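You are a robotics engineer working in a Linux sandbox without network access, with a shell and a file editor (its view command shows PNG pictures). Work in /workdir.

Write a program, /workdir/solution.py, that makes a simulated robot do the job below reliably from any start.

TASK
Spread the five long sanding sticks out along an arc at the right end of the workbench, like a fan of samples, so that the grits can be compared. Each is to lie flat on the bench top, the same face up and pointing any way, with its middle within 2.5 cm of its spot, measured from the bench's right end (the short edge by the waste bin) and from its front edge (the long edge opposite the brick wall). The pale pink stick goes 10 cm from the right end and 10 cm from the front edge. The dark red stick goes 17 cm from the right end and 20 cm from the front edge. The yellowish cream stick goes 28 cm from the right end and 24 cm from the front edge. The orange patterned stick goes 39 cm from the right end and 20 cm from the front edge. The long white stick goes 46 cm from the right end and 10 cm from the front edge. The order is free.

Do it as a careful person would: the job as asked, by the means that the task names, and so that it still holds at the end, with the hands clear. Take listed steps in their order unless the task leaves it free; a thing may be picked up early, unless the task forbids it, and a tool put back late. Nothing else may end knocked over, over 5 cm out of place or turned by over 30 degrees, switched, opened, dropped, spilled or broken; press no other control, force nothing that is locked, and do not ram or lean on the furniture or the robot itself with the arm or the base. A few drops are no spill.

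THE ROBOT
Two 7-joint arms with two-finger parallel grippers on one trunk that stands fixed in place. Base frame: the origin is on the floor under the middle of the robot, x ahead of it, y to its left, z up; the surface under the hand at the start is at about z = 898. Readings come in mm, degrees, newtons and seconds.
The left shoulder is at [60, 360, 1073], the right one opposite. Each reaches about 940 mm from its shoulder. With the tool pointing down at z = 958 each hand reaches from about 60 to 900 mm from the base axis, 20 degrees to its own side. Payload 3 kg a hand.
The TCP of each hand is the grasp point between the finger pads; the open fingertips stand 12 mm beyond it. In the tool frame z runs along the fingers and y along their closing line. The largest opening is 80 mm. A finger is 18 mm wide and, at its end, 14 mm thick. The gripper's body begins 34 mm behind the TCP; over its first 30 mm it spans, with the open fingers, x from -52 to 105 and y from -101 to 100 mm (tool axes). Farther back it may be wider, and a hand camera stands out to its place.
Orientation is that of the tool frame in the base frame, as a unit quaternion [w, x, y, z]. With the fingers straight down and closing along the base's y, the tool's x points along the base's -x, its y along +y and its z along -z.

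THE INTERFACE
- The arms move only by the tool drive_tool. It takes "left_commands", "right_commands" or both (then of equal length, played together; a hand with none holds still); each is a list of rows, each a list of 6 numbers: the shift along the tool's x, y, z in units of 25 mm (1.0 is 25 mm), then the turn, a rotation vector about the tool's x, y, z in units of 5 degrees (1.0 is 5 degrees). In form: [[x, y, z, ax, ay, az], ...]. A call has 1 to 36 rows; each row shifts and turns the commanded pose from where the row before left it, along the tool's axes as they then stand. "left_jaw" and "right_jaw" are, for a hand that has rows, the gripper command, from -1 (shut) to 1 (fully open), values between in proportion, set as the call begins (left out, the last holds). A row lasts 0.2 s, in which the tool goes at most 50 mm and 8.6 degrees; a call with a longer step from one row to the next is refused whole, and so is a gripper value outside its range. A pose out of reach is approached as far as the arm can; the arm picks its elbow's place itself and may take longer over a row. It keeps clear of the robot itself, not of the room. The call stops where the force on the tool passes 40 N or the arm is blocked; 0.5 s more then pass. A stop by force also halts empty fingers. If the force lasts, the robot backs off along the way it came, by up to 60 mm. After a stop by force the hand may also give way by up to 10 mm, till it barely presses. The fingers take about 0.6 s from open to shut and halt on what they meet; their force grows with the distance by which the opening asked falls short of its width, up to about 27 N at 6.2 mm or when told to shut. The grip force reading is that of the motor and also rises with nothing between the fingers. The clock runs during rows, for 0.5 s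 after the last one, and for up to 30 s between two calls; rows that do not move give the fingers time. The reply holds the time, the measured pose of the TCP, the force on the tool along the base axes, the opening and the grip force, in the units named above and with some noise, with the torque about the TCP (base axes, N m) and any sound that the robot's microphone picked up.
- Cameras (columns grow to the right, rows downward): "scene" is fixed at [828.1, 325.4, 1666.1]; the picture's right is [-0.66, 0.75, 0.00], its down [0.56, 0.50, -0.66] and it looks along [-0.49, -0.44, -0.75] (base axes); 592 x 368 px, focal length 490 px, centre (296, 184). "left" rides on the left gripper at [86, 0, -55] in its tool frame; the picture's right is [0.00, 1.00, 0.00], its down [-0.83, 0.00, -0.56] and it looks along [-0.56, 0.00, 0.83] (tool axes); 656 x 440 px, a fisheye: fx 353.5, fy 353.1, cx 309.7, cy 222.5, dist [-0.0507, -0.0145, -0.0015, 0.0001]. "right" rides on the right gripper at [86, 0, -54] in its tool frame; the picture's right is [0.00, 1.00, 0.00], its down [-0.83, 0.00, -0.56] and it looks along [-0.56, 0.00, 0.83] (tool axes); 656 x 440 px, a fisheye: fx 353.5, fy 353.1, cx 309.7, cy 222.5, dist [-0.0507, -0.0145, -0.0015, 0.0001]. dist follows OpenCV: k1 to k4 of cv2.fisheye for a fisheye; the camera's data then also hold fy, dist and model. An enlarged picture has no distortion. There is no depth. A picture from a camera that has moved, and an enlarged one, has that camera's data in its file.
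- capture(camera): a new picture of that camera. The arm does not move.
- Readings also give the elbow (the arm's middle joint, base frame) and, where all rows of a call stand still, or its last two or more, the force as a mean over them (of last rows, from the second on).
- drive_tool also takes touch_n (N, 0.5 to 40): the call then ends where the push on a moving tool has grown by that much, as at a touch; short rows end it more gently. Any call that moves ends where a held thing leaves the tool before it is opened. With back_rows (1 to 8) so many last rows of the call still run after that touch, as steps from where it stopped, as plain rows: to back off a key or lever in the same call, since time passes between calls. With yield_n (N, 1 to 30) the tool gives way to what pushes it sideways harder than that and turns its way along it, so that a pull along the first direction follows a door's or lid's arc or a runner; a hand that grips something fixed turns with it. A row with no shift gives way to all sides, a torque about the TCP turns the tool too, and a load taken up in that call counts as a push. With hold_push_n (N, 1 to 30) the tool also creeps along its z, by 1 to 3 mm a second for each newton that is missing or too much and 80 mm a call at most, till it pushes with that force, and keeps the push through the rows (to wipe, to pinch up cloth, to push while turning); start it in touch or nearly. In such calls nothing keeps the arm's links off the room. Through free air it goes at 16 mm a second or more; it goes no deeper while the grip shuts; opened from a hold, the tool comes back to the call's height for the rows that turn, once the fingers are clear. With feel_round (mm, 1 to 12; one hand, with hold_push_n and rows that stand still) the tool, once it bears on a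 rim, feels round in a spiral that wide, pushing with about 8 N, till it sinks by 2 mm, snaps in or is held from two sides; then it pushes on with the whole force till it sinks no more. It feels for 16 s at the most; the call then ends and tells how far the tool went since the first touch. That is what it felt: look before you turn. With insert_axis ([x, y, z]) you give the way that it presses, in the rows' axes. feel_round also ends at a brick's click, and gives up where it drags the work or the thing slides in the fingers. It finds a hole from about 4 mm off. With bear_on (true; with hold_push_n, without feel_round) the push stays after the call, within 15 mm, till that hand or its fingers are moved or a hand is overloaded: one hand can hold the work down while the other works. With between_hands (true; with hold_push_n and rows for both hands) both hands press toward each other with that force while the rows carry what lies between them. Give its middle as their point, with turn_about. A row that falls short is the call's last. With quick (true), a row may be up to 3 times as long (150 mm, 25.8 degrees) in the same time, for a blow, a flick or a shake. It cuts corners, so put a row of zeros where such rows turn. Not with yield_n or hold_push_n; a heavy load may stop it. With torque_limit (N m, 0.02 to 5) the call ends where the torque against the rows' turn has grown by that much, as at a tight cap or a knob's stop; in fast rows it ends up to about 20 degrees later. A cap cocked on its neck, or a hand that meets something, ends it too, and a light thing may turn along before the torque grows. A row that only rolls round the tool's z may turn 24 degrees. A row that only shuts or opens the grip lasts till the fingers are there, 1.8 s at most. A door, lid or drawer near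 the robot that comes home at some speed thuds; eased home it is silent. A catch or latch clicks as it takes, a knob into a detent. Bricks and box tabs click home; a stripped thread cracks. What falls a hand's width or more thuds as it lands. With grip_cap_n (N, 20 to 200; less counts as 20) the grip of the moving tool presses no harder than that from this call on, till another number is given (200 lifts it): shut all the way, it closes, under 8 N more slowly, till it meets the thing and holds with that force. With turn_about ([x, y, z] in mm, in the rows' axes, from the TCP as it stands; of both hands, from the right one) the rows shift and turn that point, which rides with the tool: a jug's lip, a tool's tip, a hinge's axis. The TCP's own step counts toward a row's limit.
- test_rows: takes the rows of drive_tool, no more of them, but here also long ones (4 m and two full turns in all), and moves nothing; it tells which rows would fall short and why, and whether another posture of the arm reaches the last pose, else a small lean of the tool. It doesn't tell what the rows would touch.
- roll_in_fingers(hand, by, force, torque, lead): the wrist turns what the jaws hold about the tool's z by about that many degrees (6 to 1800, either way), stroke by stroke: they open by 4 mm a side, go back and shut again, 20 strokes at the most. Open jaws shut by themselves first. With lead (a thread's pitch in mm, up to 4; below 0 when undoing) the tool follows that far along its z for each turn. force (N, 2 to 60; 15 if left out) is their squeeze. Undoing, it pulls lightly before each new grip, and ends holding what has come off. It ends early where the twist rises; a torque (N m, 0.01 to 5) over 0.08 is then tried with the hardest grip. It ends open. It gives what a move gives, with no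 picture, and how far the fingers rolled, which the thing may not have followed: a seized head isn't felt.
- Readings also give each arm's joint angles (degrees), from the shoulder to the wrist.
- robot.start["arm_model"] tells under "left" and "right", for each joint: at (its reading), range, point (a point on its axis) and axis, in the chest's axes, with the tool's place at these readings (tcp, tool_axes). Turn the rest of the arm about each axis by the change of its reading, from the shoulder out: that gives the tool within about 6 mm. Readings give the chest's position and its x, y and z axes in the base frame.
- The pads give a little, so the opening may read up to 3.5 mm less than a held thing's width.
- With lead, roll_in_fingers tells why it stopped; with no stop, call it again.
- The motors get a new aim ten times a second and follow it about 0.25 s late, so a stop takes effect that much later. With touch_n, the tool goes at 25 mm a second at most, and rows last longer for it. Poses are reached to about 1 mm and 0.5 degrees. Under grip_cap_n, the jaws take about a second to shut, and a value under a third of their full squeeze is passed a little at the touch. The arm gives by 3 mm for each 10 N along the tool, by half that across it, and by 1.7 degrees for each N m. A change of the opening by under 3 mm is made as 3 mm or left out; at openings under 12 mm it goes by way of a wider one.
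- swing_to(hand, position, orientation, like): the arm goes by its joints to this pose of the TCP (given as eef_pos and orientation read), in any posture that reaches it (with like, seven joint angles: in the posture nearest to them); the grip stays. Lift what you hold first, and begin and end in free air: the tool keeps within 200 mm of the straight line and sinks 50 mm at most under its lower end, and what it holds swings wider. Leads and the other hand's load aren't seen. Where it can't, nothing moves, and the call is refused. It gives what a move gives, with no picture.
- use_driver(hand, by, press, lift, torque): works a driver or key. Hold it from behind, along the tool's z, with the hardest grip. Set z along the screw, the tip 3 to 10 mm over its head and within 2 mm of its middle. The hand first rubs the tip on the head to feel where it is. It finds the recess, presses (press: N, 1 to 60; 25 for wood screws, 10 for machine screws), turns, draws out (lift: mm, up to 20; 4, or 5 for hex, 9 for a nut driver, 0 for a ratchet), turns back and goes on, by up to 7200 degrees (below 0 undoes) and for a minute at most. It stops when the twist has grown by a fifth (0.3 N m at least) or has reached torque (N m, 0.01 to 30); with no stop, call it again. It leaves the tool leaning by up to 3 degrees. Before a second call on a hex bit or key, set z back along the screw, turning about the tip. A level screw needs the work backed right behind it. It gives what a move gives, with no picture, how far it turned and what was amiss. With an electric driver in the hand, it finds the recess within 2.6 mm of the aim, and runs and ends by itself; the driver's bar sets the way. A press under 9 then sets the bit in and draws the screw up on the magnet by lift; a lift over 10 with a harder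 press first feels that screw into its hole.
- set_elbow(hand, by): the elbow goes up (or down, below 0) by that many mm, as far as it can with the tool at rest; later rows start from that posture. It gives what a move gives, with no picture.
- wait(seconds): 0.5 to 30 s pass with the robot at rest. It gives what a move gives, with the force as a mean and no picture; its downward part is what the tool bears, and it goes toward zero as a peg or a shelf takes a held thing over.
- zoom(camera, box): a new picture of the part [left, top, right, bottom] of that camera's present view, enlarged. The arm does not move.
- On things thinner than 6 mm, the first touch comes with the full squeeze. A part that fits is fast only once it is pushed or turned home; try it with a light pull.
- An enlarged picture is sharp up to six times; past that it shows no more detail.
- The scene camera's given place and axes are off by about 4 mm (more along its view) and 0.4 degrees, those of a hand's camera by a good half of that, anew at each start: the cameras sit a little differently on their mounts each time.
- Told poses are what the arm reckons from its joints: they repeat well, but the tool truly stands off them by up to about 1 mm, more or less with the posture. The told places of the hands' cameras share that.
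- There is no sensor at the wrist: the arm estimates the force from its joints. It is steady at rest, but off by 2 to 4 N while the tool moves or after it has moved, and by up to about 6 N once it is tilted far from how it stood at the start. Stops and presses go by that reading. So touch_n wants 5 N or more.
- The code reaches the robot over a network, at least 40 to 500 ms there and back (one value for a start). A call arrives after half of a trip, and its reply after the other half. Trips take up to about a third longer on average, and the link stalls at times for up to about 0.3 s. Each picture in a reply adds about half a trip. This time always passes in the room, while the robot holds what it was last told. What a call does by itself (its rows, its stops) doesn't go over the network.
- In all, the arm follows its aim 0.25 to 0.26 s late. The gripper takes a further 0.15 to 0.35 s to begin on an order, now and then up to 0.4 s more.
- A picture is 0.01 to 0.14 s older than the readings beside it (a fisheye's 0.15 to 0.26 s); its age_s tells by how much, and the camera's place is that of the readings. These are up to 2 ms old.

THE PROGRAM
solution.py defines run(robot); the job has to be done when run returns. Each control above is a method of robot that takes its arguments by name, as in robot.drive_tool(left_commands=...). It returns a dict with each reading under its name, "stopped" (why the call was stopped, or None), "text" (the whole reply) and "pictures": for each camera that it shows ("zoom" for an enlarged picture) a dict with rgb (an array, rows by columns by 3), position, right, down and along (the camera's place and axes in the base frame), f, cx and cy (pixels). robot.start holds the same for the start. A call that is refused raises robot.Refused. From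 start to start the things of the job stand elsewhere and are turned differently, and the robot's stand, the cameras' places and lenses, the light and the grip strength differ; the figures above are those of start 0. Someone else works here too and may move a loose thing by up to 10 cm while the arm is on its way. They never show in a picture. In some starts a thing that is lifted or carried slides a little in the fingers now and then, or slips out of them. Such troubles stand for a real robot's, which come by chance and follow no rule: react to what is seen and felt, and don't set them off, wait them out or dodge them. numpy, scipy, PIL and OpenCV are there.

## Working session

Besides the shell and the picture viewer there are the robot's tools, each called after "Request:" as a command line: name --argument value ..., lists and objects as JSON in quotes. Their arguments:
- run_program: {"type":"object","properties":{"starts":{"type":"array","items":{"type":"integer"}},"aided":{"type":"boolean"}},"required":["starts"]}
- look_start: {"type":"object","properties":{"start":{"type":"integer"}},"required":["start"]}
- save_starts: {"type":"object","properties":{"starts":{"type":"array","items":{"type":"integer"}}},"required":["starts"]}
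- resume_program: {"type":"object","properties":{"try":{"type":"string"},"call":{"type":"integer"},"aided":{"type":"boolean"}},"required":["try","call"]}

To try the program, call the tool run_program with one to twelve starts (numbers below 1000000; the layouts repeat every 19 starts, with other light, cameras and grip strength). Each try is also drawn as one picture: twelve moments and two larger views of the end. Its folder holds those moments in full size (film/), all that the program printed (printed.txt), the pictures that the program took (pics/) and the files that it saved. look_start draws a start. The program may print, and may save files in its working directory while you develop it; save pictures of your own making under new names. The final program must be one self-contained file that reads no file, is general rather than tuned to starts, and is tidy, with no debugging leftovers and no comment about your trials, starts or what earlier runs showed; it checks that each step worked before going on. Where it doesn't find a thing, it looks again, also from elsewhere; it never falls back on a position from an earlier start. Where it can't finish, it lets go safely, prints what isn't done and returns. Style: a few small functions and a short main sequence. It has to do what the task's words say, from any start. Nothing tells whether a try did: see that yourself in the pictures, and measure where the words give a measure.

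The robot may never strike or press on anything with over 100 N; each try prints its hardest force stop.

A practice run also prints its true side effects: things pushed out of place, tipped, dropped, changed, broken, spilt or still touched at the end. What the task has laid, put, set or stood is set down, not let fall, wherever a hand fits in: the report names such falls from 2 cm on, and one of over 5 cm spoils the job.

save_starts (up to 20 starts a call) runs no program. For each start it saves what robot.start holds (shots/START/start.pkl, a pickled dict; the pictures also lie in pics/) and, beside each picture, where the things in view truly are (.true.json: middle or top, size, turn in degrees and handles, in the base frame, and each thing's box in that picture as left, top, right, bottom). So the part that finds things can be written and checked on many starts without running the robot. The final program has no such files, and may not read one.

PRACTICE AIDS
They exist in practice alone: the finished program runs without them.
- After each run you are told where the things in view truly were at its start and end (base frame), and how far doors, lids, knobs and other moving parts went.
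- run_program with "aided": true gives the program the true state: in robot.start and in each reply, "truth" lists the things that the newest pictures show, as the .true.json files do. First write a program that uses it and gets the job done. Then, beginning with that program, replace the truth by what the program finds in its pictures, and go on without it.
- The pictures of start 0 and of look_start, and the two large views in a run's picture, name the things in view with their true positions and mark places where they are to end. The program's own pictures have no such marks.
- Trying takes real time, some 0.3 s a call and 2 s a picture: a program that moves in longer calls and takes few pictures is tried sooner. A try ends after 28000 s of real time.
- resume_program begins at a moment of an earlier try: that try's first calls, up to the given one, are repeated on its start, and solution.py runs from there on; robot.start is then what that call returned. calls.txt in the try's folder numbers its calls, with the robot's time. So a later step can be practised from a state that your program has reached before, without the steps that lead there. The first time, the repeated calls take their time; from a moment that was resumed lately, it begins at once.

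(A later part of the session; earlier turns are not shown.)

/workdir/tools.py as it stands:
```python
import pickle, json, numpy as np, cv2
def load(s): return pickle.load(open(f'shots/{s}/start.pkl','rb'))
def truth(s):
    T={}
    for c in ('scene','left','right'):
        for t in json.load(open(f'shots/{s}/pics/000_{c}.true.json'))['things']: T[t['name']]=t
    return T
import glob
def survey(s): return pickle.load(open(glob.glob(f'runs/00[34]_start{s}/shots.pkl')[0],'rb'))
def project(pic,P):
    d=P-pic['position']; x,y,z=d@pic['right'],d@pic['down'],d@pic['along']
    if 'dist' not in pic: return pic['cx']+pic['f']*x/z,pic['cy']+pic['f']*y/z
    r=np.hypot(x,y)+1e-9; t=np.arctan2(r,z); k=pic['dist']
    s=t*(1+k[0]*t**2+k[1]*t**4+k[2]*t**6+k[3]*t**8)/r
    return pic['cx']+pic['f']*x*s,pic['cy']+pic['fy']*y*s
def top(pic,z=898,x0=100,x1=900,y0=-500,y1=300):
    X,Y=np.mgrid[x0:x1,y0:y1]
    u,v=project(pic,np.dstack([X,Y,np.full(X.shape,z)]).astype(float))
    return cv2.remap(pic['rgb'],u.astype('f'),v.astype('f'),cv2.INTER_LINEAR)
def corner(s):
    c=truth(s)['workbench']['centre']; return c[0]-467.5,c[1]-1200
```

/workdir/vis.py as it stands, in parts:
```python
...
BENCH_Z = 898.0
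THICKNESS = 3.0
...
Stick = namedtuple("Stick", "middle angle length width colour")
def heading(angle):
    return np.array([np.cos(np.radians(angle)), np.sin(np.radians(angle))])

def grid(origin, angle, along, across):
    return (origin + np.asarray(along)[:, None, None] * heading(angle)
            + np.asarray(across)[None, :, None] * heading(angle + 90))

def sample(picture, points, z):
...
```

```bash
cd /workdir; cat >> vis.py <<'E'

def edge_pair(profile, positions, smallest, largest):
    rise = gaussian_filter1d(profile, 1.5, order=1)
    span = positions[None, :] - positions[:, None]
    score = np.where((span >= smallest) & (span <= largest), np.minimum(rise[:, None], -rise[None, :]) + 0.3*(rise[:, None] - rise[None, :]), -np.inf)
    i, j = np.unravel_index(score.argmax(), score.shape)
    return (positions[i] + positions[j]) / 2, span[i, j]

def fit_stick(picture, middle, angle):
    z = BENCH_Z + THICKNESS
    across, along = np.arange(-18, 18.1, 0.5), np.arange(-108, 108.1, 0.5)
    for _ in range(2):
        strip = sample(picture, grid(middle, angle, np.arange(-70, 70) + .5, across), z)[0][..., 0]
        (rear, w0), (front, w1) = (edge_pair(half.mean(0), across, 15, 23) for half in np.split(strip, 2))
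        middle = middle + (rear + front) / 2 * heading(angle + 90)
        angle += np.degrees((front - rear) / 70)
        strip = sample(picture, grid(middle, angle, along, np.arange(-3, 4)), z)[0][..., 0]
        shift, length = edge_pair(strip.mean(1), along, 155, 185)
        middle = middle + shift * heading(angle)
    if not sample(picture, grid(middle, angle, [-length / 2 - 6, length / 2 + 6], [-15, 15]), z)[1].all():
        return None
    face = sample(picture, grid(middle, angle, np.arange(-70, 71), np.arange(-5, 6)), z)[0]
    return Stick(middle, angle, length, (w0 + w1) / 2, np.median(face, axis=(0, 1)))

def template(angle):
    x, y = np.mgrid[-100:101:2, -100:101:2]
    u, v = (np.abs(x * d[0] + y * d[1]) for d in (heading(angle), heading(angle + 90)))
    face = (u < 78) & (v < 7)
    sides = (u < 78) & (v > 12) & (v < 19)
    ends = (u > 91) & (u < 99) & (v < 7)
    return face / face.sum() - 0.7 * sides / sides.sum() - 0.15 * ends / ends.sum()

def sticks_in(picture, points, dbg=None):
    colour, seen = sample(picture, points, BENCH_Z + THICKNESS)
    level = gaussian_filter(colour[..., 0], 0.6)
    bench = cv2.morphologyEx(level, cv2.MORPH_OPEN, np.ones((31, 31)))
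    bright = np.clip((level - bench - 0.3) / 0.2, 0, 1) * seen
    angles = np.arange(0, 180, 3.)
    fit = np.array([cv2.filter2D(bright, -1, template(a)) for a in angles])
    if dbg is not None: dbg.append(bright)
    found = []
    while True:
        k, i, j = np.unravel_index(fit.argmax(), fit.shape)
        if fit[k, i, j] < 0.45:
            return found
        stick = fit_stick(picture, points[i, j], angles[k])
        if stick: found.append((stick, fit[k, i, j]))
        rel = points - points[i, j]
        body = (np.abs(rel @ heading(angles[k])) < 130) & (np.abs(rel @ heading(angles[k] + 90)) < 12)
        alike = np.abs((angles - angles[k] + 90) % 180 - 90) < 14
        fit[alike[:, None, None] & body] = 0
E
cat > t2.py <<'E'
from tools import *
import vis,time
names=['pink','red','cream','patterned','white']
F={n:[] for n in names}
D=[]
for s in range(19):
    T=truth(s); c=np.array(corner(s))
    pts=vis.grid(c,0,np.arange(-60,700,2.),np.arange(-80,620,2.))
    for k,p in enumerate(survey(s)[:4]+[load(s)['pictures']['right'],load(s)['pictures']['left']]):
        t=time.time(); dbg=[]
        for st,sc in vis.sticks_in(p,pts,dbg):
            e={n:st.middle-T[n+' sanding stick']['centre'][:2] for n in names}
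            n=min(e,key=lambda n:np.linalg.norm(e[n]))
            if np.linalg.norm(e[n])>7: print('BAD',s,k,n,e[n].round(),(st.middle-c).round(),round(st.angle),st.length,st.width,round(sc,2))
            else: F[n].append([s,k,*e[n],st.angle-90,st.length,st.width,sc,st.colour.mean(),st.colour[0]-st.colour[1],st.colour[1]-st.colour[2]])
        if k==3: D.append(dbg[0])
print(time.time()-t)
np.set_printoptions(precision=3,suppress=True,linewidth=150)
for n in names:
    a=np.array(F[n]); print(n,len(a)); print(a[:,2:].mean(0));print(a[:,2:].std(0));print(a[:,2:].min(0));print(a[:,2:].max(0))
pickle.dump(F,open('F.pkl','wb'))
cv2.imwrite('pics/t.png',255*np.vstack([np.hstack(D[i*5:i*5+5]) for i in range(3)]))
E
python3 t2.py
```

```text
BAD 0 0 pink [ -22. -297.] [  6. -91.] 77 181.5 19.0 0.53
BAD 0 0 pink [  13. -290.] [ 42. -84.] 86 162.5 19.0 0.49
BAD 0 0 pink [  12. -301.] [ 40. -95.] 116 158.0 17.0 0.48
BAD 0 0 pink [ -63. -277.] [-34. -71.] 9 170.0 18.75 0.48
BAD 0 0 pink [  13. -292.] [ 41. -86.] 90 167.5 18.75 0.47
BAD 0 0 pink [  67. -278.] [ 96. -72.] -2 180.0 17.5 0.47
BAD 0 0 pink [ -78. -274.] [-49. -68.] 1 180.0 17.0 0.47
BAD 0 0 pink [  41. -298.] [ 69. -92.] 150 162.5 20.75 0.46
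BAD 0 4 cream [-102. -154.] [270. -90.] 79 180.5 20.5 0.45
BAD 1 0 pink [-219.  263.] [-63. 451.] 89 181.0 18.25 0.87
BAD 1 0 pink [-221.   95.] [-65. 283.] 90 169.0 22.5 0.86
BAD 1 0 pink [-221.   -6.] [-64. 182.] 91 180.0 20.75 0.82
BAD 1 0 pink [-220. -184.] [-63.   4.] 89 169.5 18.5 0.79
BAD 1 0 pink [-188.   48.] [-32. 236.] 88 166.5 19.5 0.6
BAD 1 0 pink [-166.  241.] [ -9. 429.] 90 170.0 16.25 0.58
BAD 1 0 pink [-169.   52.] [-12. 240.] 89 157.5 22.75 0.57
BAD 1 0 pink [-190.  266.] [-34. 454.] 91 155.0 16.0 0.55
BAD 1 0 pink [-188. -227.] [-31. -39.] 90 163.0 22.0 0.55
BAD 1 0 pink [-171. -236.] [-14. -48.] 89 182.0 22.25 0.54
BAD 1 0 pink [-179.  255.] [-23. 443.] 98 161.5 23.0 0.51
BAD 1 0 pink [-178.   53.] [-21. 241.] 78 172.5 21.25 0.46
BAD 1 0 pink [-179. -226.] [-22. -38.] 78 176.5 22.0 0.45
BAD 1 1 pink [-156. -150.] [ 1. 38.] 90 164.5 20.0 0.52
BAD 1 4 red [-8. 87.] [455. 165.] 109 155.0 23.0 0.62
BAD 1 4 cream [ 6. 84.] [368. 166.] 80 180.5 21.5 0.58
BAD 1 5 patterned [ -1. -71.] [444. 193.] 111 156.0 22.5 0.69
BAD 2 0 pink [-290.  316.] [-62. 493.] 87 184.0 19.75 0.89
BAD 2 0 pink [-290. -101.] [-62.  76.] 89 185.0 17.75 0.87
BAD 2 0 pink [-290.  178.] [-62. 355.] 90 156.0 20.5 0.85
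BAD 2 0 pink [-289.   20.] [-62. 197.] 90 163.5 18.5 0.83
BAD 2 0 pink [-259.  108.] [-32. 285.] 88 158.5 18.25 0.59
BAD 2 0 pink [-236.  151.] [ -8. 328.] 91 176.5 18.25 0.57
BAD 2 0 pink [-259. -168.] [-31.   9.] 90 172.5 21.25 0.56
BAD 2 0 pink [-240. -169.] [-13.   8.] 89 172.5 23.0 0.56
BAD 2 0 pink [-237.  365.] [-10. 542.] 88 160.0 19.75 0.5
BAD 2 0 pink [-259.  199.] [-32. 376.] 91 182.5 18.25 0.5
BAD 2 0 pink [-239.  112.] [-12. 289.] 75 172.0 20.0 0.48
BAD 2 0 pink [-250. -210.] [-23. -33.] 76 175.5 22.0 0.48
BAD 2 0 pink [-190. -252.] [ 37. -75.] 158 169.5 23.0 0.47
BAD 2 0 pink [-291. -224.] [-63. -47.] 89 180.5 19.75 0.47
BAD 2 0 pink [-237.   25.] [ -9. 202.] 114 155.0 19.0 0.46
BAD 2 0 pink [-253.  349.] [-25. 526.] 106 175.0 19.0 0.45
BAD 2 0 pink [-249.  143.] [-21. 320.] 75 158.0 18.75 0.45
BAD 2 1 pink [-232.  413.] [ -5. 590.] 90 167.0 15.0 0.61
BAD 2 1 pink [-226.  -10.] [  2. 167.] 90 172.0 21.0 0.59
BAD 2 1 pink [-228.  224.] [ -0. 401.] 90 175.5 16.75 0.5
BAD 2 1 pink [-229. -152.] [-1. 25.] 89 184.0 15.75 0.45
BAD 2 2 cream [-193. -164.] [198. -82.] 13 177.0 20.0 0.45
BAD 2 2 cream [-176. -154.] [214. -72.] 162 182.0 17.75 0.45
BAD 2 5 cream [-3.  7.] [387.  89.] 90 164.5 21.0 0.99
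BAD 2 5 red [-4. 10.] [441.  76.] 90 168.0 21.5 0.93
BAD 2 5 cream [-11.  76.] [379. 158.] 100 185.0 19.75 0.65
BAD 2 5 patterned [ -6. -40.] [456. 210.] 82 158.5 17.5 0.58
BAD 3 0 pink [ -97. -104.] [-59. 117.] 88 162.0 18.25 0.89
BAD 3 0 pink [-96.  26.] [-57. 247.] 90 172.5 16.75 0.77
BAD 3 0 pink [-97. 230.] [-59. 451.] 90 160.5 22.75 0.77
BAD 3 0 pink [-67. 117.] [-28. 338.] 92 180.5 20.0 0.59
BAD 3 0 pink [ -67. -132.] [-28.  89.] 89 166.5 22.25 0.57
BAD 3 0 pink [ -48. -173.] [-10.  48.] 90 185.0 23.0 0.57
BAD 3 0 pink [-46. 133.] [ -7. 354.] 88 184.5 20.5 0.56
BAD 3 0 pink [-42. 388.] [ -3. 609.] 87 185.0 18.0 0.51
BAD 3 0 pink [-68. 236.] [-29. 457.] 90 180.5 16.25 0.5
BAD 3 0 pink [  31. -330.] [  69. -109.] 22 156.0 17.75 0.5
BAD 3 0 pink [  60. -308.] [ 99. -87.] 158 158.0 22.5 0.5
BAD 3 0 pink [-67. 360.] [-29. 581.] 99 156.0 17.5 0.48
BAD 3 0 pink [-50. 291.] [-11. 512.] 100 155.0 22.0 0.46
BAD 3 0 pink [ -63. -223.] [-25.  -2.] 78 174.0 23.0 0.46
BAD 3 0 pink [ -90. -291.] [-51. -70.] 52 179.5 22.5 0.45
BAD 3 0 pink [ -74. -342.] [ -36. -121.] 126 164.5 20.25 0.45
BAD 3 0 pink [-53. 276.] [-15. 497.] 74 156.0 16.75 0.45
BAD 3 1 pink [ -38. -116.] [  0. 105.] 86 164.0 17.0 0.68
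BAD 3 1 pink [-36. 397.] [  2. 618.] 93 166.0 15.75 0.53
BAD 3 1 pink [-33.  -6.] [  5. 215.] 89 172.0 22.75 0.47
BAD 3 4 cream [-7. 82.] [387. 180.] 101 185.0 21.5 0.54
BAD 3 4 cream [-209. -208.] [ 186. -110.] 87 185.0 20.25 0.47
BAD 3 5 red [-6.  7.] [450.  91.] 90 169.0 21.0 0.94
BAD 3 5 white [  4. -94.] [382. 204.] 102 181.5 21.0 0.54
BAD 4 0 pink [-173. -112.] [ -9. 167.] 90 172.0 22.5 0.7
BAD 4 1 pink [-170. -130.] [ -6. 149.] 91 182.5 17.25 0.59
BAD 4 1 pink [-211. -106.] [-46. 173.] 88 156.5 20.25 0.59
BAD 4 1 pink [-211.  123.] [-46. 402.] 88 184.5 19.75 0.58
BAD 4 1 pink [-169.  151.] [ -4. 430.] 90 176.5 15.0 0.57
BAD 4 1 pink [-171.  268.] [ -6. 547.] 91 176.5 19.0 0.5
BAD 4 1 pink [-210.  202.] [-46. 481.] 88 175.0 21.25 0.5
BAD 4 2 pink [-227.  201.] [-63. 480.] 89 181.0 18.5 0.9
BAD 4 2 pink [-228. -159.] [-63. 120.] 93 168.5 19.0 0.86
BAD 4 2 pink [-228.   66.] [-63. 345.] 92 182.5 20.0 0.85
BAD 4 2 pink [-228.  -78.] [-64. 201.] 91 179.5 20.75 0.85
BAD 4 2 pink [-188. -187.] [-23.  92.] 90 166.5 20.5 0.65
BAD 4 2 pink [-170. -197.] [-5. 82.] 88 180.5 18.0 0.65
BAD 4 2 pink [-170.   46.] [ -5. 325.] 88 176.5 19.0 0.59
BAD 4 2 pink [-188.   53.] [-24. 332.] 93 179.0 19.75 0.58
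BAD 4 2 cream [-201. -200.] [160. -64.] 0 180.0 22.25 0.57
BAD 4 2 pink [-228. -265.] [-63.  14.] 91 171.5 16.25 0.54
BAD 4 2 pink [-196. -373.] [-31. -94.] 144 160.0 19.75 0.54
BAD 4 2 pink [-189.  215.] [-25. 494.] 91 166.5 17.0 0.5
BAD 4 2 pink [-168.  164.] [ -4. 443.] 90 157.5 16.5 0.5
BAD 4 2 pink [-186.   42.] [-21. 321.] 89 155.0 18.75 0.46
BAD 4 4 cream [ 7. 71.] [368. 207.] 81 184.5 21.75 0.59
BAD 4 4 cream [-40.  58.] [322. 194.] 91 155.0 20.25 0.5
BAD 4 5 cream [ 5. 64.] [367. 200.] 82 164.0 23.0 0.57
BAD 4 5 patterned [ 2. 11.] [448. 337.] 92 156.5 20.0 0.47
BAD 5 0 pink [-181.  -69.] [ -6. 181.] 86 156.0 19.0 0.66
BAD 5 0 pink [-182. -129.] [ -7. 121.] 110 182.0 17.25 0.52
BAD 5 1 pink [-181. -115.] [ -7. 135.] 90 156.5 18.5 0.59
BAD 5 1 pink [-220.  148.] [-46. 398.] 88 177.0 20.5 0.58
BAD 5 1 pink [-221.  -84.] [-46. 166.] 91 169.5 19.5 0.58
BAD 5 1 pink [-183.  148.] [ -8. 398.] 87 158.5 18.75 0.57
BAD 5 1 pink [-183.  293.] [ -8. 543.] 89 174.0 22.5 0.5
BAD 5 1 pink [-219.  254.] [-45. 504.] 89 170.5 22.25 0.49
BAD 5 2 pink [-239.   65.] [-64. 315.] 93 180.0 19.0 0.76
BAD 5 2 pink [-238.  202.] [-64. 452.] 89 182.5 17.25 0.69
BAD 5 2 pink [-240.  -63.] [-66. 187.] 91 164.5 21.25 0.66
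BAD 5 2 pink [-199. -158.] [-25.  92.] 90 164.0 16.5 0.65
BAD 5 2 pink [-181. -160.] [-7. 90.] 88 163.0 20.25 0.64
BAD 5 2 pink [-240. -173.] [-65.  77.] 91 178.0 19.75 0.59
BAD 5 2 pink [-199.   80.] [-25. 330.] 91 173.5 17.0 0.58
BAD 5 2 pink [-180.   74.] [ -5. 324.] 87 177.5 19.0 0.58
BAD 5 2 pink [-218. -334.] [-43. -84.] 22 173.0 19.25 0.55
BAD 5 2 pink [-198.  158.] [-23. 408.] 90 160.0 19.5 0.5
BAD 5 2 pink [-180.  181.] [ -5. 431.] 87 172.5 18.75 0.5
BAD 5 2 pink [-201.  262.] [-27. 512.] 94 170.5 16.0 0.48
BAD 5 2 pink [-198. -160.] [-23.  90.] 92 168.0 17.0 0.46
BAD 5 4 cream [-181. -201.] [193. -70.] -1 155.0 21.5 0.55
BAD 5 4 cream [-226. -219.] [149. -88.] 82 180.5 20.75 0.47
BAD 5 5 cream [-9. 69.] [366. 200.] 104 169.0 21.75 0.64
BAD 6 0 pink [-98. 204.] [-61. 414.] 90 158.5 15.75 0.86
BAD 6 0 pink [-100.  -21.] [-63. 189.] 90 177.0 19.5 0.85
BAD 6 0 pink [-98. 302.] [-62. 512.] 88 171.5 17.0 0.8
BAD 6 0 pink [-101. -186.] [-64.  24.] 88 157.0 17.5 0.62
BAD 6 0 pink [-68. 136.] [-31. 346.] 92 156.5 20.75 0.58
BAD 6 0 pink [ -49. -162.] [-13.  48.] 90 185.0 22.5 0.57
BAD 6 0 pink [ -68. -125.] [-32.  85.] 89 175.0 22.75 0.56
BAD 6 0 pink [-48. 146.] [-11. 356.] 88 185.0 19.0 0.55
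BAD 6 0 pink [-46. 354.] [ -9. 564.] 90 173.0 18.5 0.51
BAD 6 0 pink [-69. 246.] [-33. 456.] 91 178.5 18.0 0.5
BAD 6 0 pink [ -57. -125.] [-20.  85.] 100 178.0 21.75 0.48
BAD 6 0 pink [ -65. -212.] [-28.  -2.] 80 176.5 23.0 0.46
BAD 6 0 pink [-48. 309.] [-11. 519.] 100 163.0 18.25 0.46
BAD 6 0 pink [ -61. -129.] [-24.  81.] 99 166.0 21.5 0.46
BAD 6 0 pink [-57. 244.] [-21. 454.] 103 184.0 21.25 0.46
BAD 6 1 pink [-43. -93.] [ -7. 117.] 90 183.5 15.0 0.67
BAD 6 1 pink [-35. -15.] [  1. 195.] 90 157.0 23.0 0.48
BAD 6 1 pink [-94. 424.] [-58. 634.] 89 156.0 19.75 0.46
BAD 7 0 pink [-97. 209.] [-63. 469.] 87 183.0 19.0 0.9
BAD 7 0 pink [-99.   6.] [-64. 266.] 92 155.0 20.75 0.85
BAD 7 0 pink [-97. -82.] [-62. 178.] 91 161.0 16.5 0.79
BAD 7 0 pink [-65.  20.] [-31. 280.] 90 155.0 22.5 0.61
BAD 7 0 pink [-45.  69.] [-11. 329.] 88 175.0 20.75 0.58
BAD 7 0 pink [ -66. -251.] [-32.   9.] 90 172.0 22.0 0.57
BAD 7 0 pink [ -49. -252.] [-15.   8.] 87 173.5 23.0 0.53
BAD 7 0 pink [-42. 280.] [ -8. 540.] 88 156.5 16.25 0.5
BAD 7 0 pink [-67. 109.] [-33. 369.] 89 158.0 18.5 0.5
BAD 7 0 pink [-52.  25.] [-17. 285.] 78 163.0 21.75 0.49
BAD 7 0 pink [-56. 250.] [-21. 510.] 106 155.0 18.75 0.47
BAD 7 0 pink [ -99. -241.] [-64.  19.] 90 180.0 19.5 0.46
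BAD 7 1 pink [-35. -93.] [ -0. 167.] 89 169.5 18.75 0.55
BAD 7 1 pink [-38. 330.] [ -4. 590.] 100 158.0 21.25 0.54
BAD 7 2 cream [-155. -191.] [207. -59.] 2 183.5 18.0 0.56
BAD 7 4 cream [ 2. 81.] [365. 213.] 81 184.0 21.5 0.49
BAD 7 4 patterned [-1. 34.] [444. 364.] 95 171.5 22.5 0.46
BAD 7 5 cream [ 2. 84.] [364. 216.] 80 170.5 19.25 0.53
BAD 7 5 patterned [-3. 11.] [441. 341.] 93 156.5 22.25 0.49
BAD 7 5 white [-11. 112.] [363. 442.] 101 180.0 19.5 0.46
BAD 8 0 pink [-159. -308.] [ 19. -79.] 90 157.0 21.5 0.65
BAD 8 0 pink [-141. -307.] [ 37. -78.] 84 158.5 22.5 0.59
BAD 8 0 pink [-144. -307.] [ 33. -78.] 104 160.5 20.5 0.49
BAD 8 0 pink [-145. -305.] [ 33. -76.] 76 156.0 23.0 0.47
BAD 8 3 cream [-9. 46.] [380. 143.] 94 173.0 21.0 0.57
BAD 8 4 patterned [-3. -7.] [442. 269.] 90 175.0 22.75 0.95
BAD 8 4 cream [-5. 52.] [384. 149.] 97 155.0 17.5 0.57
BAD 8 4 patterned [ -3. -68.] [442. 208.] 97 160.5 19.0 0.47
BAD 8 5 white [  4. -84.] [379. 192.] 100 182.0 18.25 0.6
BAD 8 5 patterned [  2. -84.] [448. 192.] 97 185.0 21.0 0.53
BAD 9 0 pink [-122. -166.] [-60.  55.] 90 171.0 15.5 0.89
BAD 9 0 pink [-126.  129.] [-65. 350.] 91 174.0 21.25 0.86
BAD 9 0 pink [-125.  -11.] [-64. 210.] 90 181.0 21.75 0.84
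BAD 9 0 pink [-93.  58.] [-31. 279.] 91 155.0 22.25 0.61
BAD 9 0 pink [-125.  246.] [-64. 467.] 87 170.5 19.25 0.61
BAD 9 0 pink [ -91. -214.] [-30.   7.] 90 175.5 23.0 0.58
BAD 9 0 pink [-71. 107.] [-10. 328.] 92 176.5 19.0 0.58
BAD 9 0 pink [ -87. -256.] [-26. -35.] 83 158.5 22.75 0.55
BAD 9 0 pink [ -82. -178.] [-21.  43.] 96 164.0 22.25 0.51
BAD 9 0 pink [-72. 240.] [-10. 461.] 91 183.0 19.25 0.5
BAD 9 0 pink [-70. 359.] [ -9. 580.] 90 174.0 15.75 0.5
BAD 9 0 pink [-96. 204.] [-34. 425.] 91 182.5 16.75 0.5
BAD 9 0 pink [-78.  61.] [-17. 282.] 78 161.0 21.0 0.48
BAD 9 0 pink [ -82. -206.] [-20.  15.] 78 173.5 23.0 0.47
BAD 9 0 pink [ -20. -298.] [ 41. -77.] 161 175.5 23.0 0.47
BAD 9 0 pink [-85. 289.] [-24. 510.] 106 164.0 18.75 0.45
BAD 9 1 pink [ -57. -132.] [ 4. 89.] 91 179.5 21.75 0.7
BAD 9 1 pink [-66. 369.] [ -5. 590.] 98 155.0 19.5 0.64
BAD 9 1 pink [-61. 210.] [  1. 431.] 91 178.5 17.0 0.56
BAD 9 1 pink [-57. -54.] [  4. 167.] 91 168.5 22.5 0.5
BAD 9 2 cream [-173. -134.] [201. -58.] 1 158.0 15.5 0.57
BAD 9 4 white [  9. -86.] [368. 167.] 102 185.0 20.75 0.63
BAD 9 5 red [-5.  8.] [439.  84.] 90 171.0 21.0 0.94
BAD 9 5 white [  3. -83.] [363. 170.] 95 166.0 22.0 0.62
BAD 10 0 pink [-217.  154.] [-36. 350.] 93 162.5 18.5 0.58
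BAD 10 0 pink [-193.  173.] [-12. 369.] 91 159.5 16.75 0.56
BAD 10 0 pink [-194. -148.] [-13.  48.] 90 185.0 21.75 0.56
BAD 10 0 pink [-214. -104.] [-32.  92.] 89 162.5 22.0 0.55
BAD 10 0 pink [-246.   32.] [-65. 228.] 91 157.0 18.75 0.54
BAD 10 0 pink [-215.  318.] [-33. 514.] 90 165.0 22.75 0.51
BAD 10 0 pink [-195.  313.] [-14. 509.] 90 156.0 21.25 0.5
BAD 10 0 pink [-247. -131.] [-66.  65.] 91 174.0 21.25 0.48
BAD 10 0 pink [-207.  -34.] [-25. 162.] 81 185.0 18.25 0.48
BAD 10 0 pink [-204. -139.] [-23.  57.] 82 183.0 23.0 0.47
BAD 10 0 pink [-198.  161.] [-16. 357.] 88 184.0 21.5 0.47
BAD 10 0 pink [-212.  391.] [-30. 587.] 111 165.0 18.25 0.46
BAD 10 0 pink [-195.  -26.] [-13. 170.] 83 158.5 19.75 0.46
BAD 10 1 pink [-188.  -85.] [ -6. 111.] 90 177.5 15.0 0.59
BAD 10 1 pink [-238.  436.] [-56. 632.] 84 165.0 20.5 0.46
BAD 11 0 pink [-122. -319.] [ 18. -88.] 82 175.0 19.0 0.65
BAD 11 0 pink [-100. -313.] [ 39. -82.] 85 162.0 19.5 0.53
BAD 11 0 pink [-135.  372.] [  4. 603.] -1 161.0 17.75 0.51
BAD 11 0 pink [-119. -312.] [ 20. -81.] 72 167.0 21.5 0.48
BAD 11 0 pink [-105. -317.] [ 34. -86.] 104 175.5 20.75 0.48
BAD 11 0 pink [ -55. -314.] [ 85. -83.] 160 159.0 19.0 0.46
BAD 11 0 pink [ -49. -309.] [ 90. -78.] 5 162.0 20.0 0.46
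BAD 11 0 pink [-197. -314.] [-58. -83.] 70 176.5 17.5 0.45
BAD 11 0 pink [-212. -286.] [-73. -55.] 111 176.0 22.5 0.45
BAD 11 4 white [  8. -44.] [398. 229.] 103 164.5 21.5 0.59
BAD 11 4 red [-108. -186.] [ 337. -100.] 89 183.5 20.5 0.52
BAD 11 5 white [  7. -45.] [396. 228.] 100 177.0 20.5 0.59
BAD 11 5 cream [-10.  19.] [399. 181.] 105 164.0 21.5 0.58
BAD 12 0 pink [-212.  -61.] [-12. 120.] 90 178.5 21.75 0.69
BAD 12 0 pink [-217. -105.] [-18.  76.] 101 170.5 23.0 0.49
BAD 12 1 pink [-211.  -77.] [-11. 104.] 91 169.0 21.75 0.64
BAD 12 1 pink [-209.  221.] [ -9. 402.] 93 156.0 18.75 0.58
BAD 12 1 pink [-248. -137.] [-48.  44.] 91 159.0 20.25 0.51
BAD 12 2 pink [-208.   83.] [ -9. 264.] 90 157.0 16.0 0.59
BAD 12 2 pink [-225.  105.] [-25. 286.] 90 184.0 23.0 0.58
BAD 12 2 pink [-210.  295.] [-10. 476.] 91 174.5 16.75 0.58
BAD 12 2 pink [-226.  288.] [-26. 469.] 99 161.0 19.75 0.56
BAD 12 2 pink [-225. -147.] [-25.  34.] 91 181.0 20.75 0.54
BAD 12 2 pink [-228.  278.] [-28. 459.] 94 156.5 18.75 0.54
BAD 12 2 pink [-210. -137.] [-10.  44.] 90 158.0 19.25 0.51
BAD 12 2 pink [-218.  112.] [-19. 293.] 102 167.0 21.75 0.45
BAD 12 2 pink [-225.  107.] [-26. 288.] 107 160.5 18.5 0.45
BAD 12 5 cream [-6.  6.] [383.  72.] 90 161.0 22.25 0.88
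BAD 12 5 white [-7.  5.] [379. 245.] 90 177.0 22.5 0.86
BAD 13 0 pink [-83. -55.] [-63. 208.] 89 174.0 18.0 0.81
BAD 13 0 pink [ -86. -210.] [-65.  53.] 92 157.0 20.5 0.66
BAD 13 0 pink [-86.  43.] [-65. 306.] 87 159.5 19.5 0.61
BAD 13 0 pink [-53.  14.] [-32. 277.] 90 155.0 22.0 0.61
BAD 13 0 pink [-34.  35.] [-14. 298.] 89 169.5 21.75 0.57
BAD 13 0 pink [ -35. -257.] [-14.   6.] 88 175.0 23.0 0.56
BAD 13 0 pink [ -52. -230.] [-32.  33.] 89 180.0 22.0 0.56
BAD 13 0 pink [-56. 110.] [-35. 373.] 91 183.0 17.25 0.5
BAD 13 0 pink [-33. 197.] [-13. 460.] 91 183.0 18.5 0.5
BAD 13 0 pink [ -38. -223.] [-18.  40.] 103 170.5 23.0 0.49
BAD 13 0 pink [ -51. -296.] [-31. -33.] 92 155.0 22.5 0.47
BAD 13 0 pink [-86. 188.] [-65. 451.] 89 185.0 19.75 0.46
BAD 13 0 pink [ -44. -256.] [-23.   7.] 102 174.5 21.25 0.46
BAD 13 0 pink [   4. -335.] [ 24. -72.] 150 155.0 18.75 0.45
BAD 13 1 pink [-24. 322.] [ -4. 585.] 100 158.0 20.75 0.6
BAD 13 1 pink [ -21. -177.] [-0. 86.] 90 185.0 16.25 0.55
BAD 13 1 pink [  2. -19.] [ 22. 244.] 79 155.5 20.25 0.46
BAD 13 1 pink [-10.  29.] [ 10. 292.] 103 170.5 20.75 0.46
BAD 13 2 cream [-181. -199.] [210. -61.] -2 168.0 19.5 0.58
BAD 13 4 cream [-7. 86.] [383. 224.] 100 180.0 20.0 0.6
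BAD 13 5 cream [-10.  85.] [381. 223.] 102 170.5 23.0 0.6
BAD 13 5 patterned [-2. 36.] [443. 368.] 94 156.5 23.0 0.48
BAD 14 0 pink [-308.  -23.] [-11. 179.] 93 161.5 18.0 0.7
BAD 14 1 pink [-308.  -54.] [-12. 148.] 89 180.0 21.0 0.57
BAD 14 1 pink [-308.  229.] [-12. 431.] 88 179.0 20.0 0.55
BAD 14 1 pink [-307.  361.] [-11. 563.] 90 185.0 18.75 0.49
BAD 14 2 pink [-326. -110.] [-29.  92.] 88 163.0 17.5 0.65
BAD 14 2 pink [-306. -122.] [-10.  80.] 88 183.0 16.75 0.65
BAD 14 2 pink [-307.  122.] [-11. 324.] 88 176.0 17.75 0.58
BAD 14 2 pink [-325.  121.] [-28. 323.] 92 163.0 21.0 0.58
BAD 14 2 cream [-236. -152.] [158. -64.] 0 181.5 20.5 0.58
BAD 14 2 pink [-324. -283.] [-27. -81.] 23 155.0 19.0 0.52
BAD 14 2 pink [-318. -299.] [-22. -97.] 151 161.0 17.0 0.52
BAD 14 2 pink [-309.  305.] [-13. 507.] 90 172.5 21.0 0.5
BAD 14 2 pink [-326.  202.] [-30. 404.] 87 167.5 19.5 0.5
BAD 14 2 pink [-317. -112.] [-21.  90.] 102 173.0 21.25 0.46
BAD 14 4 cream [-128. -150.] [267. -62.] 0 158.0 16.5 0.7
BAD 14 4 patterned [  1. -72.] [438. 209.] 96 163.5 23.0 0.52
BAD 14 4 cream [ -72. -167.] [322. -79.] 159 156.0 18.25 0.46
BAD 14 5 red [-8. 89.] [438. 180.] 99 181.0 22.25 0.5
BAD 15 0 pink [-162. -116.] [-13. 148.] 89 160.5 22.0 0.71
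BAD 15 1 pink [-160. -132.] [-11. 132.] 91 160.0 20.5 0.58
BAD 15 1 pink [-160.  135.] [-11. 399.] 87 155.5 18.0 0.57
BAD 15 1 pink [-198. -102.] [-48. 162.] 88 180.5 21.25 0.54
BAD 15 1 pink [-199.  136.] [-49. 400.] 87 178.5 19.25 0.52
BAD 15 1 pink [-160.  288.] [-10. 552.] 91 175.5 21.75 0.5
BAD 15 2 pink [-176. -170.] [-27.  94.] 90 164.0 20.25 0.65
BAD 15 2 pink [-158. -177.] [-9. 87.] 87 172.0 18.75 0.65
BAD 15 2 cream [-238. -186.] [144. -62.] 0 161.0 22.75 0.59
BAD 15 2 pink [-158.   64.] [ -9. 328.] 89 184.0 19.75 0.58
BAD 15 2 pink [-177.   71.] [-28. 335.] 91 182.0 18.75 0.58
BAD 15 2 pink [-182. -361.] [-32. -97.] 138 171.0 16.5 0.57
BAD 15 2 pink [-178.  190.] [-28. 454.] 92 175.5 17.5 0.5
BAD 15 2 pink [-158.  182.] [ -9. 446.] 90 155.0 20.5 0.5
BAD 15 2 cream [-214. -213.] [168. -89.] 26 163.0 21.5 0.46
BAD 15 2 cream [-256. -188.] [126. -64.] 137 180.5 19.75 0.46
BAD 15 2 pink [-175. -170.] [-25.  94.] 92 164.5 20.0 0.45
BAD 15 2 pink [-176.   57.] [-26. 321.] 95 161.5 17.0 0.45
BAD 15 2 pink [-168.  236.] [-18. 500.] 74 155.0 18.0 0.45
BAD 15 5 patterned [-2. 31.] [442. 357.] 93 171.5 22.5 0.48
BAD 16 0 pink [-80. 223.] [-58. 434.] 89 161.5 16.0 0.92
BAD 16 0 pink [-82.   2.] [-60. 213.] 91 161.0 17.75 0.85
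BAD 16 0 pink [ -83. -180.] [-61.  31.] 91 165.5 16.75 0.85
BAD 16 0 pink [ -86. -304.] [-65. -93.] 88 165.0 20.75 0.66
BAD 16 0 pink [-52.  34.] [-30. 245.] 91 157.0 22.0 0.6
BAD 16 0 pink [-29. 216.] [ -7. 427.] 92 170.0 19.75 0.58
BAD 16 0 pink [-30.  32.] [ -9. 243.] 87 165.0 20.0 0.57
BAD 16 0 pink [-54. 217.] [-32. 428.] 90 177.0 16.0 0.56
BAD 16 0 pink [ -53. -262.] [-32. -51.] 91 185.0 21.5 0.55
BAD 16 0 pink [ -35. -249.] [-13. -38.] 88 160.0 22.0 0.55
BAD 16 0 pink [-42. 250.] [-21. 461.] 105 179.0 18.5 0.52
BAD 16 0 pink [ -43. -246.] [-21. -35.] 76 168.0 22.5 0.47
BAD 16 0 pink [-40. 232.] [-18. 443.] 74 155.0 19.0 0.46
BAD 16 1 pink [ -21. -178.] [ 1. 33.] 90 155.0 20.75 0.62
BAD 16 1 pink [-21. 286.] [  1. 497.] 96 167.0 18.75 0.5
BAD 16 1 pink [ -9. -65.] [ 13. 146.] 77 162.5 23.0 0.48
BAD 16 1 pink [-14.  51.] [  8. 262.] 98 157.5 22.0 0.46
BAD 16 5 patterned [  8. -58.] [433. 171.] 104 179.5 21.25 0.63
BAD 17 0 pink [-102.  210.] [-63. 415.] 88 178.5 21.0 0.91
BAD 17 0 pink [-102.   13.] [-63. 218.] 92 162.5 19.5 0.85
BAD 17 0 pink [-102. -151.] [-63.  54.] 90 171.0 19.25 0.85
BAD 17 0 pink [-103. -279.] [-64. -74.] 89 184.0 18.75 0.64
BAD 17 0 pink [-70.  32.] [-31. 237.] 90 169.0 22.5 0.6
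BAD 17 0 pink [-48. 236.] [ -9. 441.] 92 156.5 20.0 0.58
BAD 17 0 pink [-50.  65.] [-10. 270.] 88 160.0 21.5 0.57
BAD 17 0 pink [ -71. -253.] [-31. -48.] 90 185.0 22.75 0.57
BAD 17 0 pink [-71. 227.] [-32. 432.] 88 179.5 20.25 0.56
BAD 17 0 pink [ -62. -234.] [-22. -29.] 80 177.0 23.0 0.51
BAD 17 0 pink [-58. 239.] [-19. 444.] 104 168.5 16.75 0.49
BAD 17 0 pink [-58. 266.] [-19. 471.] 78 184.0 20.0 0.49
BAD 17 0 pink [-51.  49.] [-12. 254.] 69 172.0 19.0 0.48
BAD 17 1 pink [-41. -96.] [ -1. 109.] 89 185.0 17.0 0.7
BAD 17 1 pink [-38. 283.] [  2. 488.] 87 179.5 19.75 0.59
BAD 17 1 pink [-43. 142.] [ -4. 347.] 89 171.0 15.0 0.55
BAD 17 5 red [-7. 13.] [437.  82.] 90 168.5 22.5 0.94
BAD 17 5 cream [-6.  8.] [369.  77.] 90 163.0 23.0 0.91
BAD 17 5 patterned [-6.  4.] [420. 272.] 91 176.5 23.0 0.86
BAD 17 5 patterned [  2. -85.] [429. 183.] 104 171.0 19.75 0.58
BAD 18 0 pink [-210.  220.] [-59. 468.] 89 181.5 20.25 0.92
BAD 18 0 pink [-209. -168.] [-58.  80.] 88 173.0 18.25 0.9
BAD 18 0 pink [-209.   92.] [-59. 340.] 93 182.0 19.0 0.85
BAD 18 0 pink [-209.  -45.] [-59. 203.] 89 180.0 19.25 0.78
BAD 18 0 pink [-178.   31.] [-27. 279.] 91 157.5 22.25 0.61
BAD 18 0 pink [-156.   80.] [ -5. 328.] 91 176.5 19.5 0.58
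BAD 18 0 pink [-177. -243.] [-27.   5.] 90 181.5 22.5 0.56
BAD 18 0 pink [-163. -240.] [-13.   8.] 89 175.5 20.0 0.55
BAD 18 0 pink [-197.  -45.] [-46. 203.] 56 181.0 21.25 0.5
BAD 18 0 pink [-180.  178.] [-30. 426.] 90 185.0 17.25 0.5
BAD 18 0 pink [-157.  221.] [ -6. 469.] 90 175.5 20.75 0.5
BAD 18 0 pink [-155.  343.] [ -5. 591.] 87 155.0 19.0 0.5
BAD 18 0 pink [-170. -288.] [-19. -40.] 77 165.5 22.5 0.48
BAD 18 0 pink [-168.  262.] [-17. 510.] 104 162.0 20.5 0.47
BAD 18 0 pink [-169.   34.] [-18. 282.] 82 160.5 22.5 0.47
BAD 18 0 pink [-112. -328.] [ 38. -80.] 154 169.0 19.0 0.46
BAD 18 1 pink [-146. -139.] [  4. 109.] 91 176.5 20.5 0.67
BAD 18 1 pink [-150.  343.] [  0. 591.] 98 159.0 21.25 0.62
BAD 18 1 pink [-152.  186.] [ -1. 434.] 90 177.5 15.0 0.53
BAD 18 1 pink [-146.  -75.] [  5. 173.] 90 159.5 21.0 0.46
BAD 18 2 cream [-182. -219.] [209. -86.] 25 162.0 19.25 0.47
BAD 18 4 red [7. 3.] [470. 152.] 90 181.0 21.25 0.99
BAD 18 4 white [5. 6.] [380. 332.] 90 184.0 23.0 0.91
BAD 18 4 patterned [8. 6.] [452. 332.] 90 183.0 23.0 0.78
BAD 18 4 patterned [ 16. -76.] [460. 250.] 102 183.0 23.0 0.62
BAD 18 4 cream [-4. 92.] [388. 225.] 101 185.0 20.25 0.56
BAD 18 5 patterned [ -1. -54.] [443. 272.] 94 175.0 22.5 0.64
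BAD 18 5 cream [-11.  87.] [380. 220.] 104 160.0 22.0 0.6
BAD 18 5 patterned [-2.  8.] [442. 334.] 92 160.5 22.25 0.47
0.4633457660675049
pink 70
[ -0.865   0.366  -0.103 165.079  21.139   0.957   5.003   0.344   0.104]
[2.256 2.162 0.488 1.553 0.687 0.121 0.148 0.027 0.028]
[ -5.716  -4.     -2.927 161.5    19.      0.472   4.753   0.302   0.03 ]
[  5.5     4.5     0.409 168.     23.      1.      5.326   0.446   0.17 ]
red 13
[ -1.187   0.385  -0.031 178.462  21.135   0.967   4.343   0.514   0.237]
[1.763 2.497 0.424 3.054 1.171 0.024 0.151 0.03  0.036]
[ -3.88   -4.     -0.614 171.     19.25    0.927   4.134   0.471   0.168]
[  2.629   5.5     1.023 183.5    22.75    1.      4.605   0.569   0.281]
cream 25
[ -0.745  -0.268   0.054 166.08   21.3     0.932   4.874   0.125   0.259]
[2.189 2.639 0.822 2.382 1.575 0.093 0.145 0.033 0.039]
[ -5.     -5.751  -0.614 162.     15.5     0.523   4.595   0.079   0.187]
[  5.519   4.5     3.815 172.     23.      0.995   5.141   0.197   0.328]
patterned 21
[ -1.334   0.976  -0.097 178.286  22.976   0.885   4.72    0.293   0.334]
[2.124 1.835 0.3   2.223 0.073 0.064 0.198 0.044 0.048]
[ -4.5    -2.75   -0.819 175.     22.75    0.722   4.448   0.225   0.271]
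[  3.257   3.75    0.409 184.     23.      0.952   5.136   0.395   0.438]
white 33
[ -1.106   0.173  -0.054 180.258  21.636   0.959   4.905   0.098   0.148]
[1.909 2.495 0.284 2.209 0.991 0.04  0.201 0.044 0.052]
[ -4.87   -6.25   -0.614 176.     20.      0.867   4.55    0.032   0.05 ]
[  2.88    4.      0.819 185.     23.      1.      5.247   0.203   0.247][ WARN:0@44.073] global loadsave.cpp:1063 imwrite_ Unsupported depth image for selected encoder is fallbacked to CV_8U.
```

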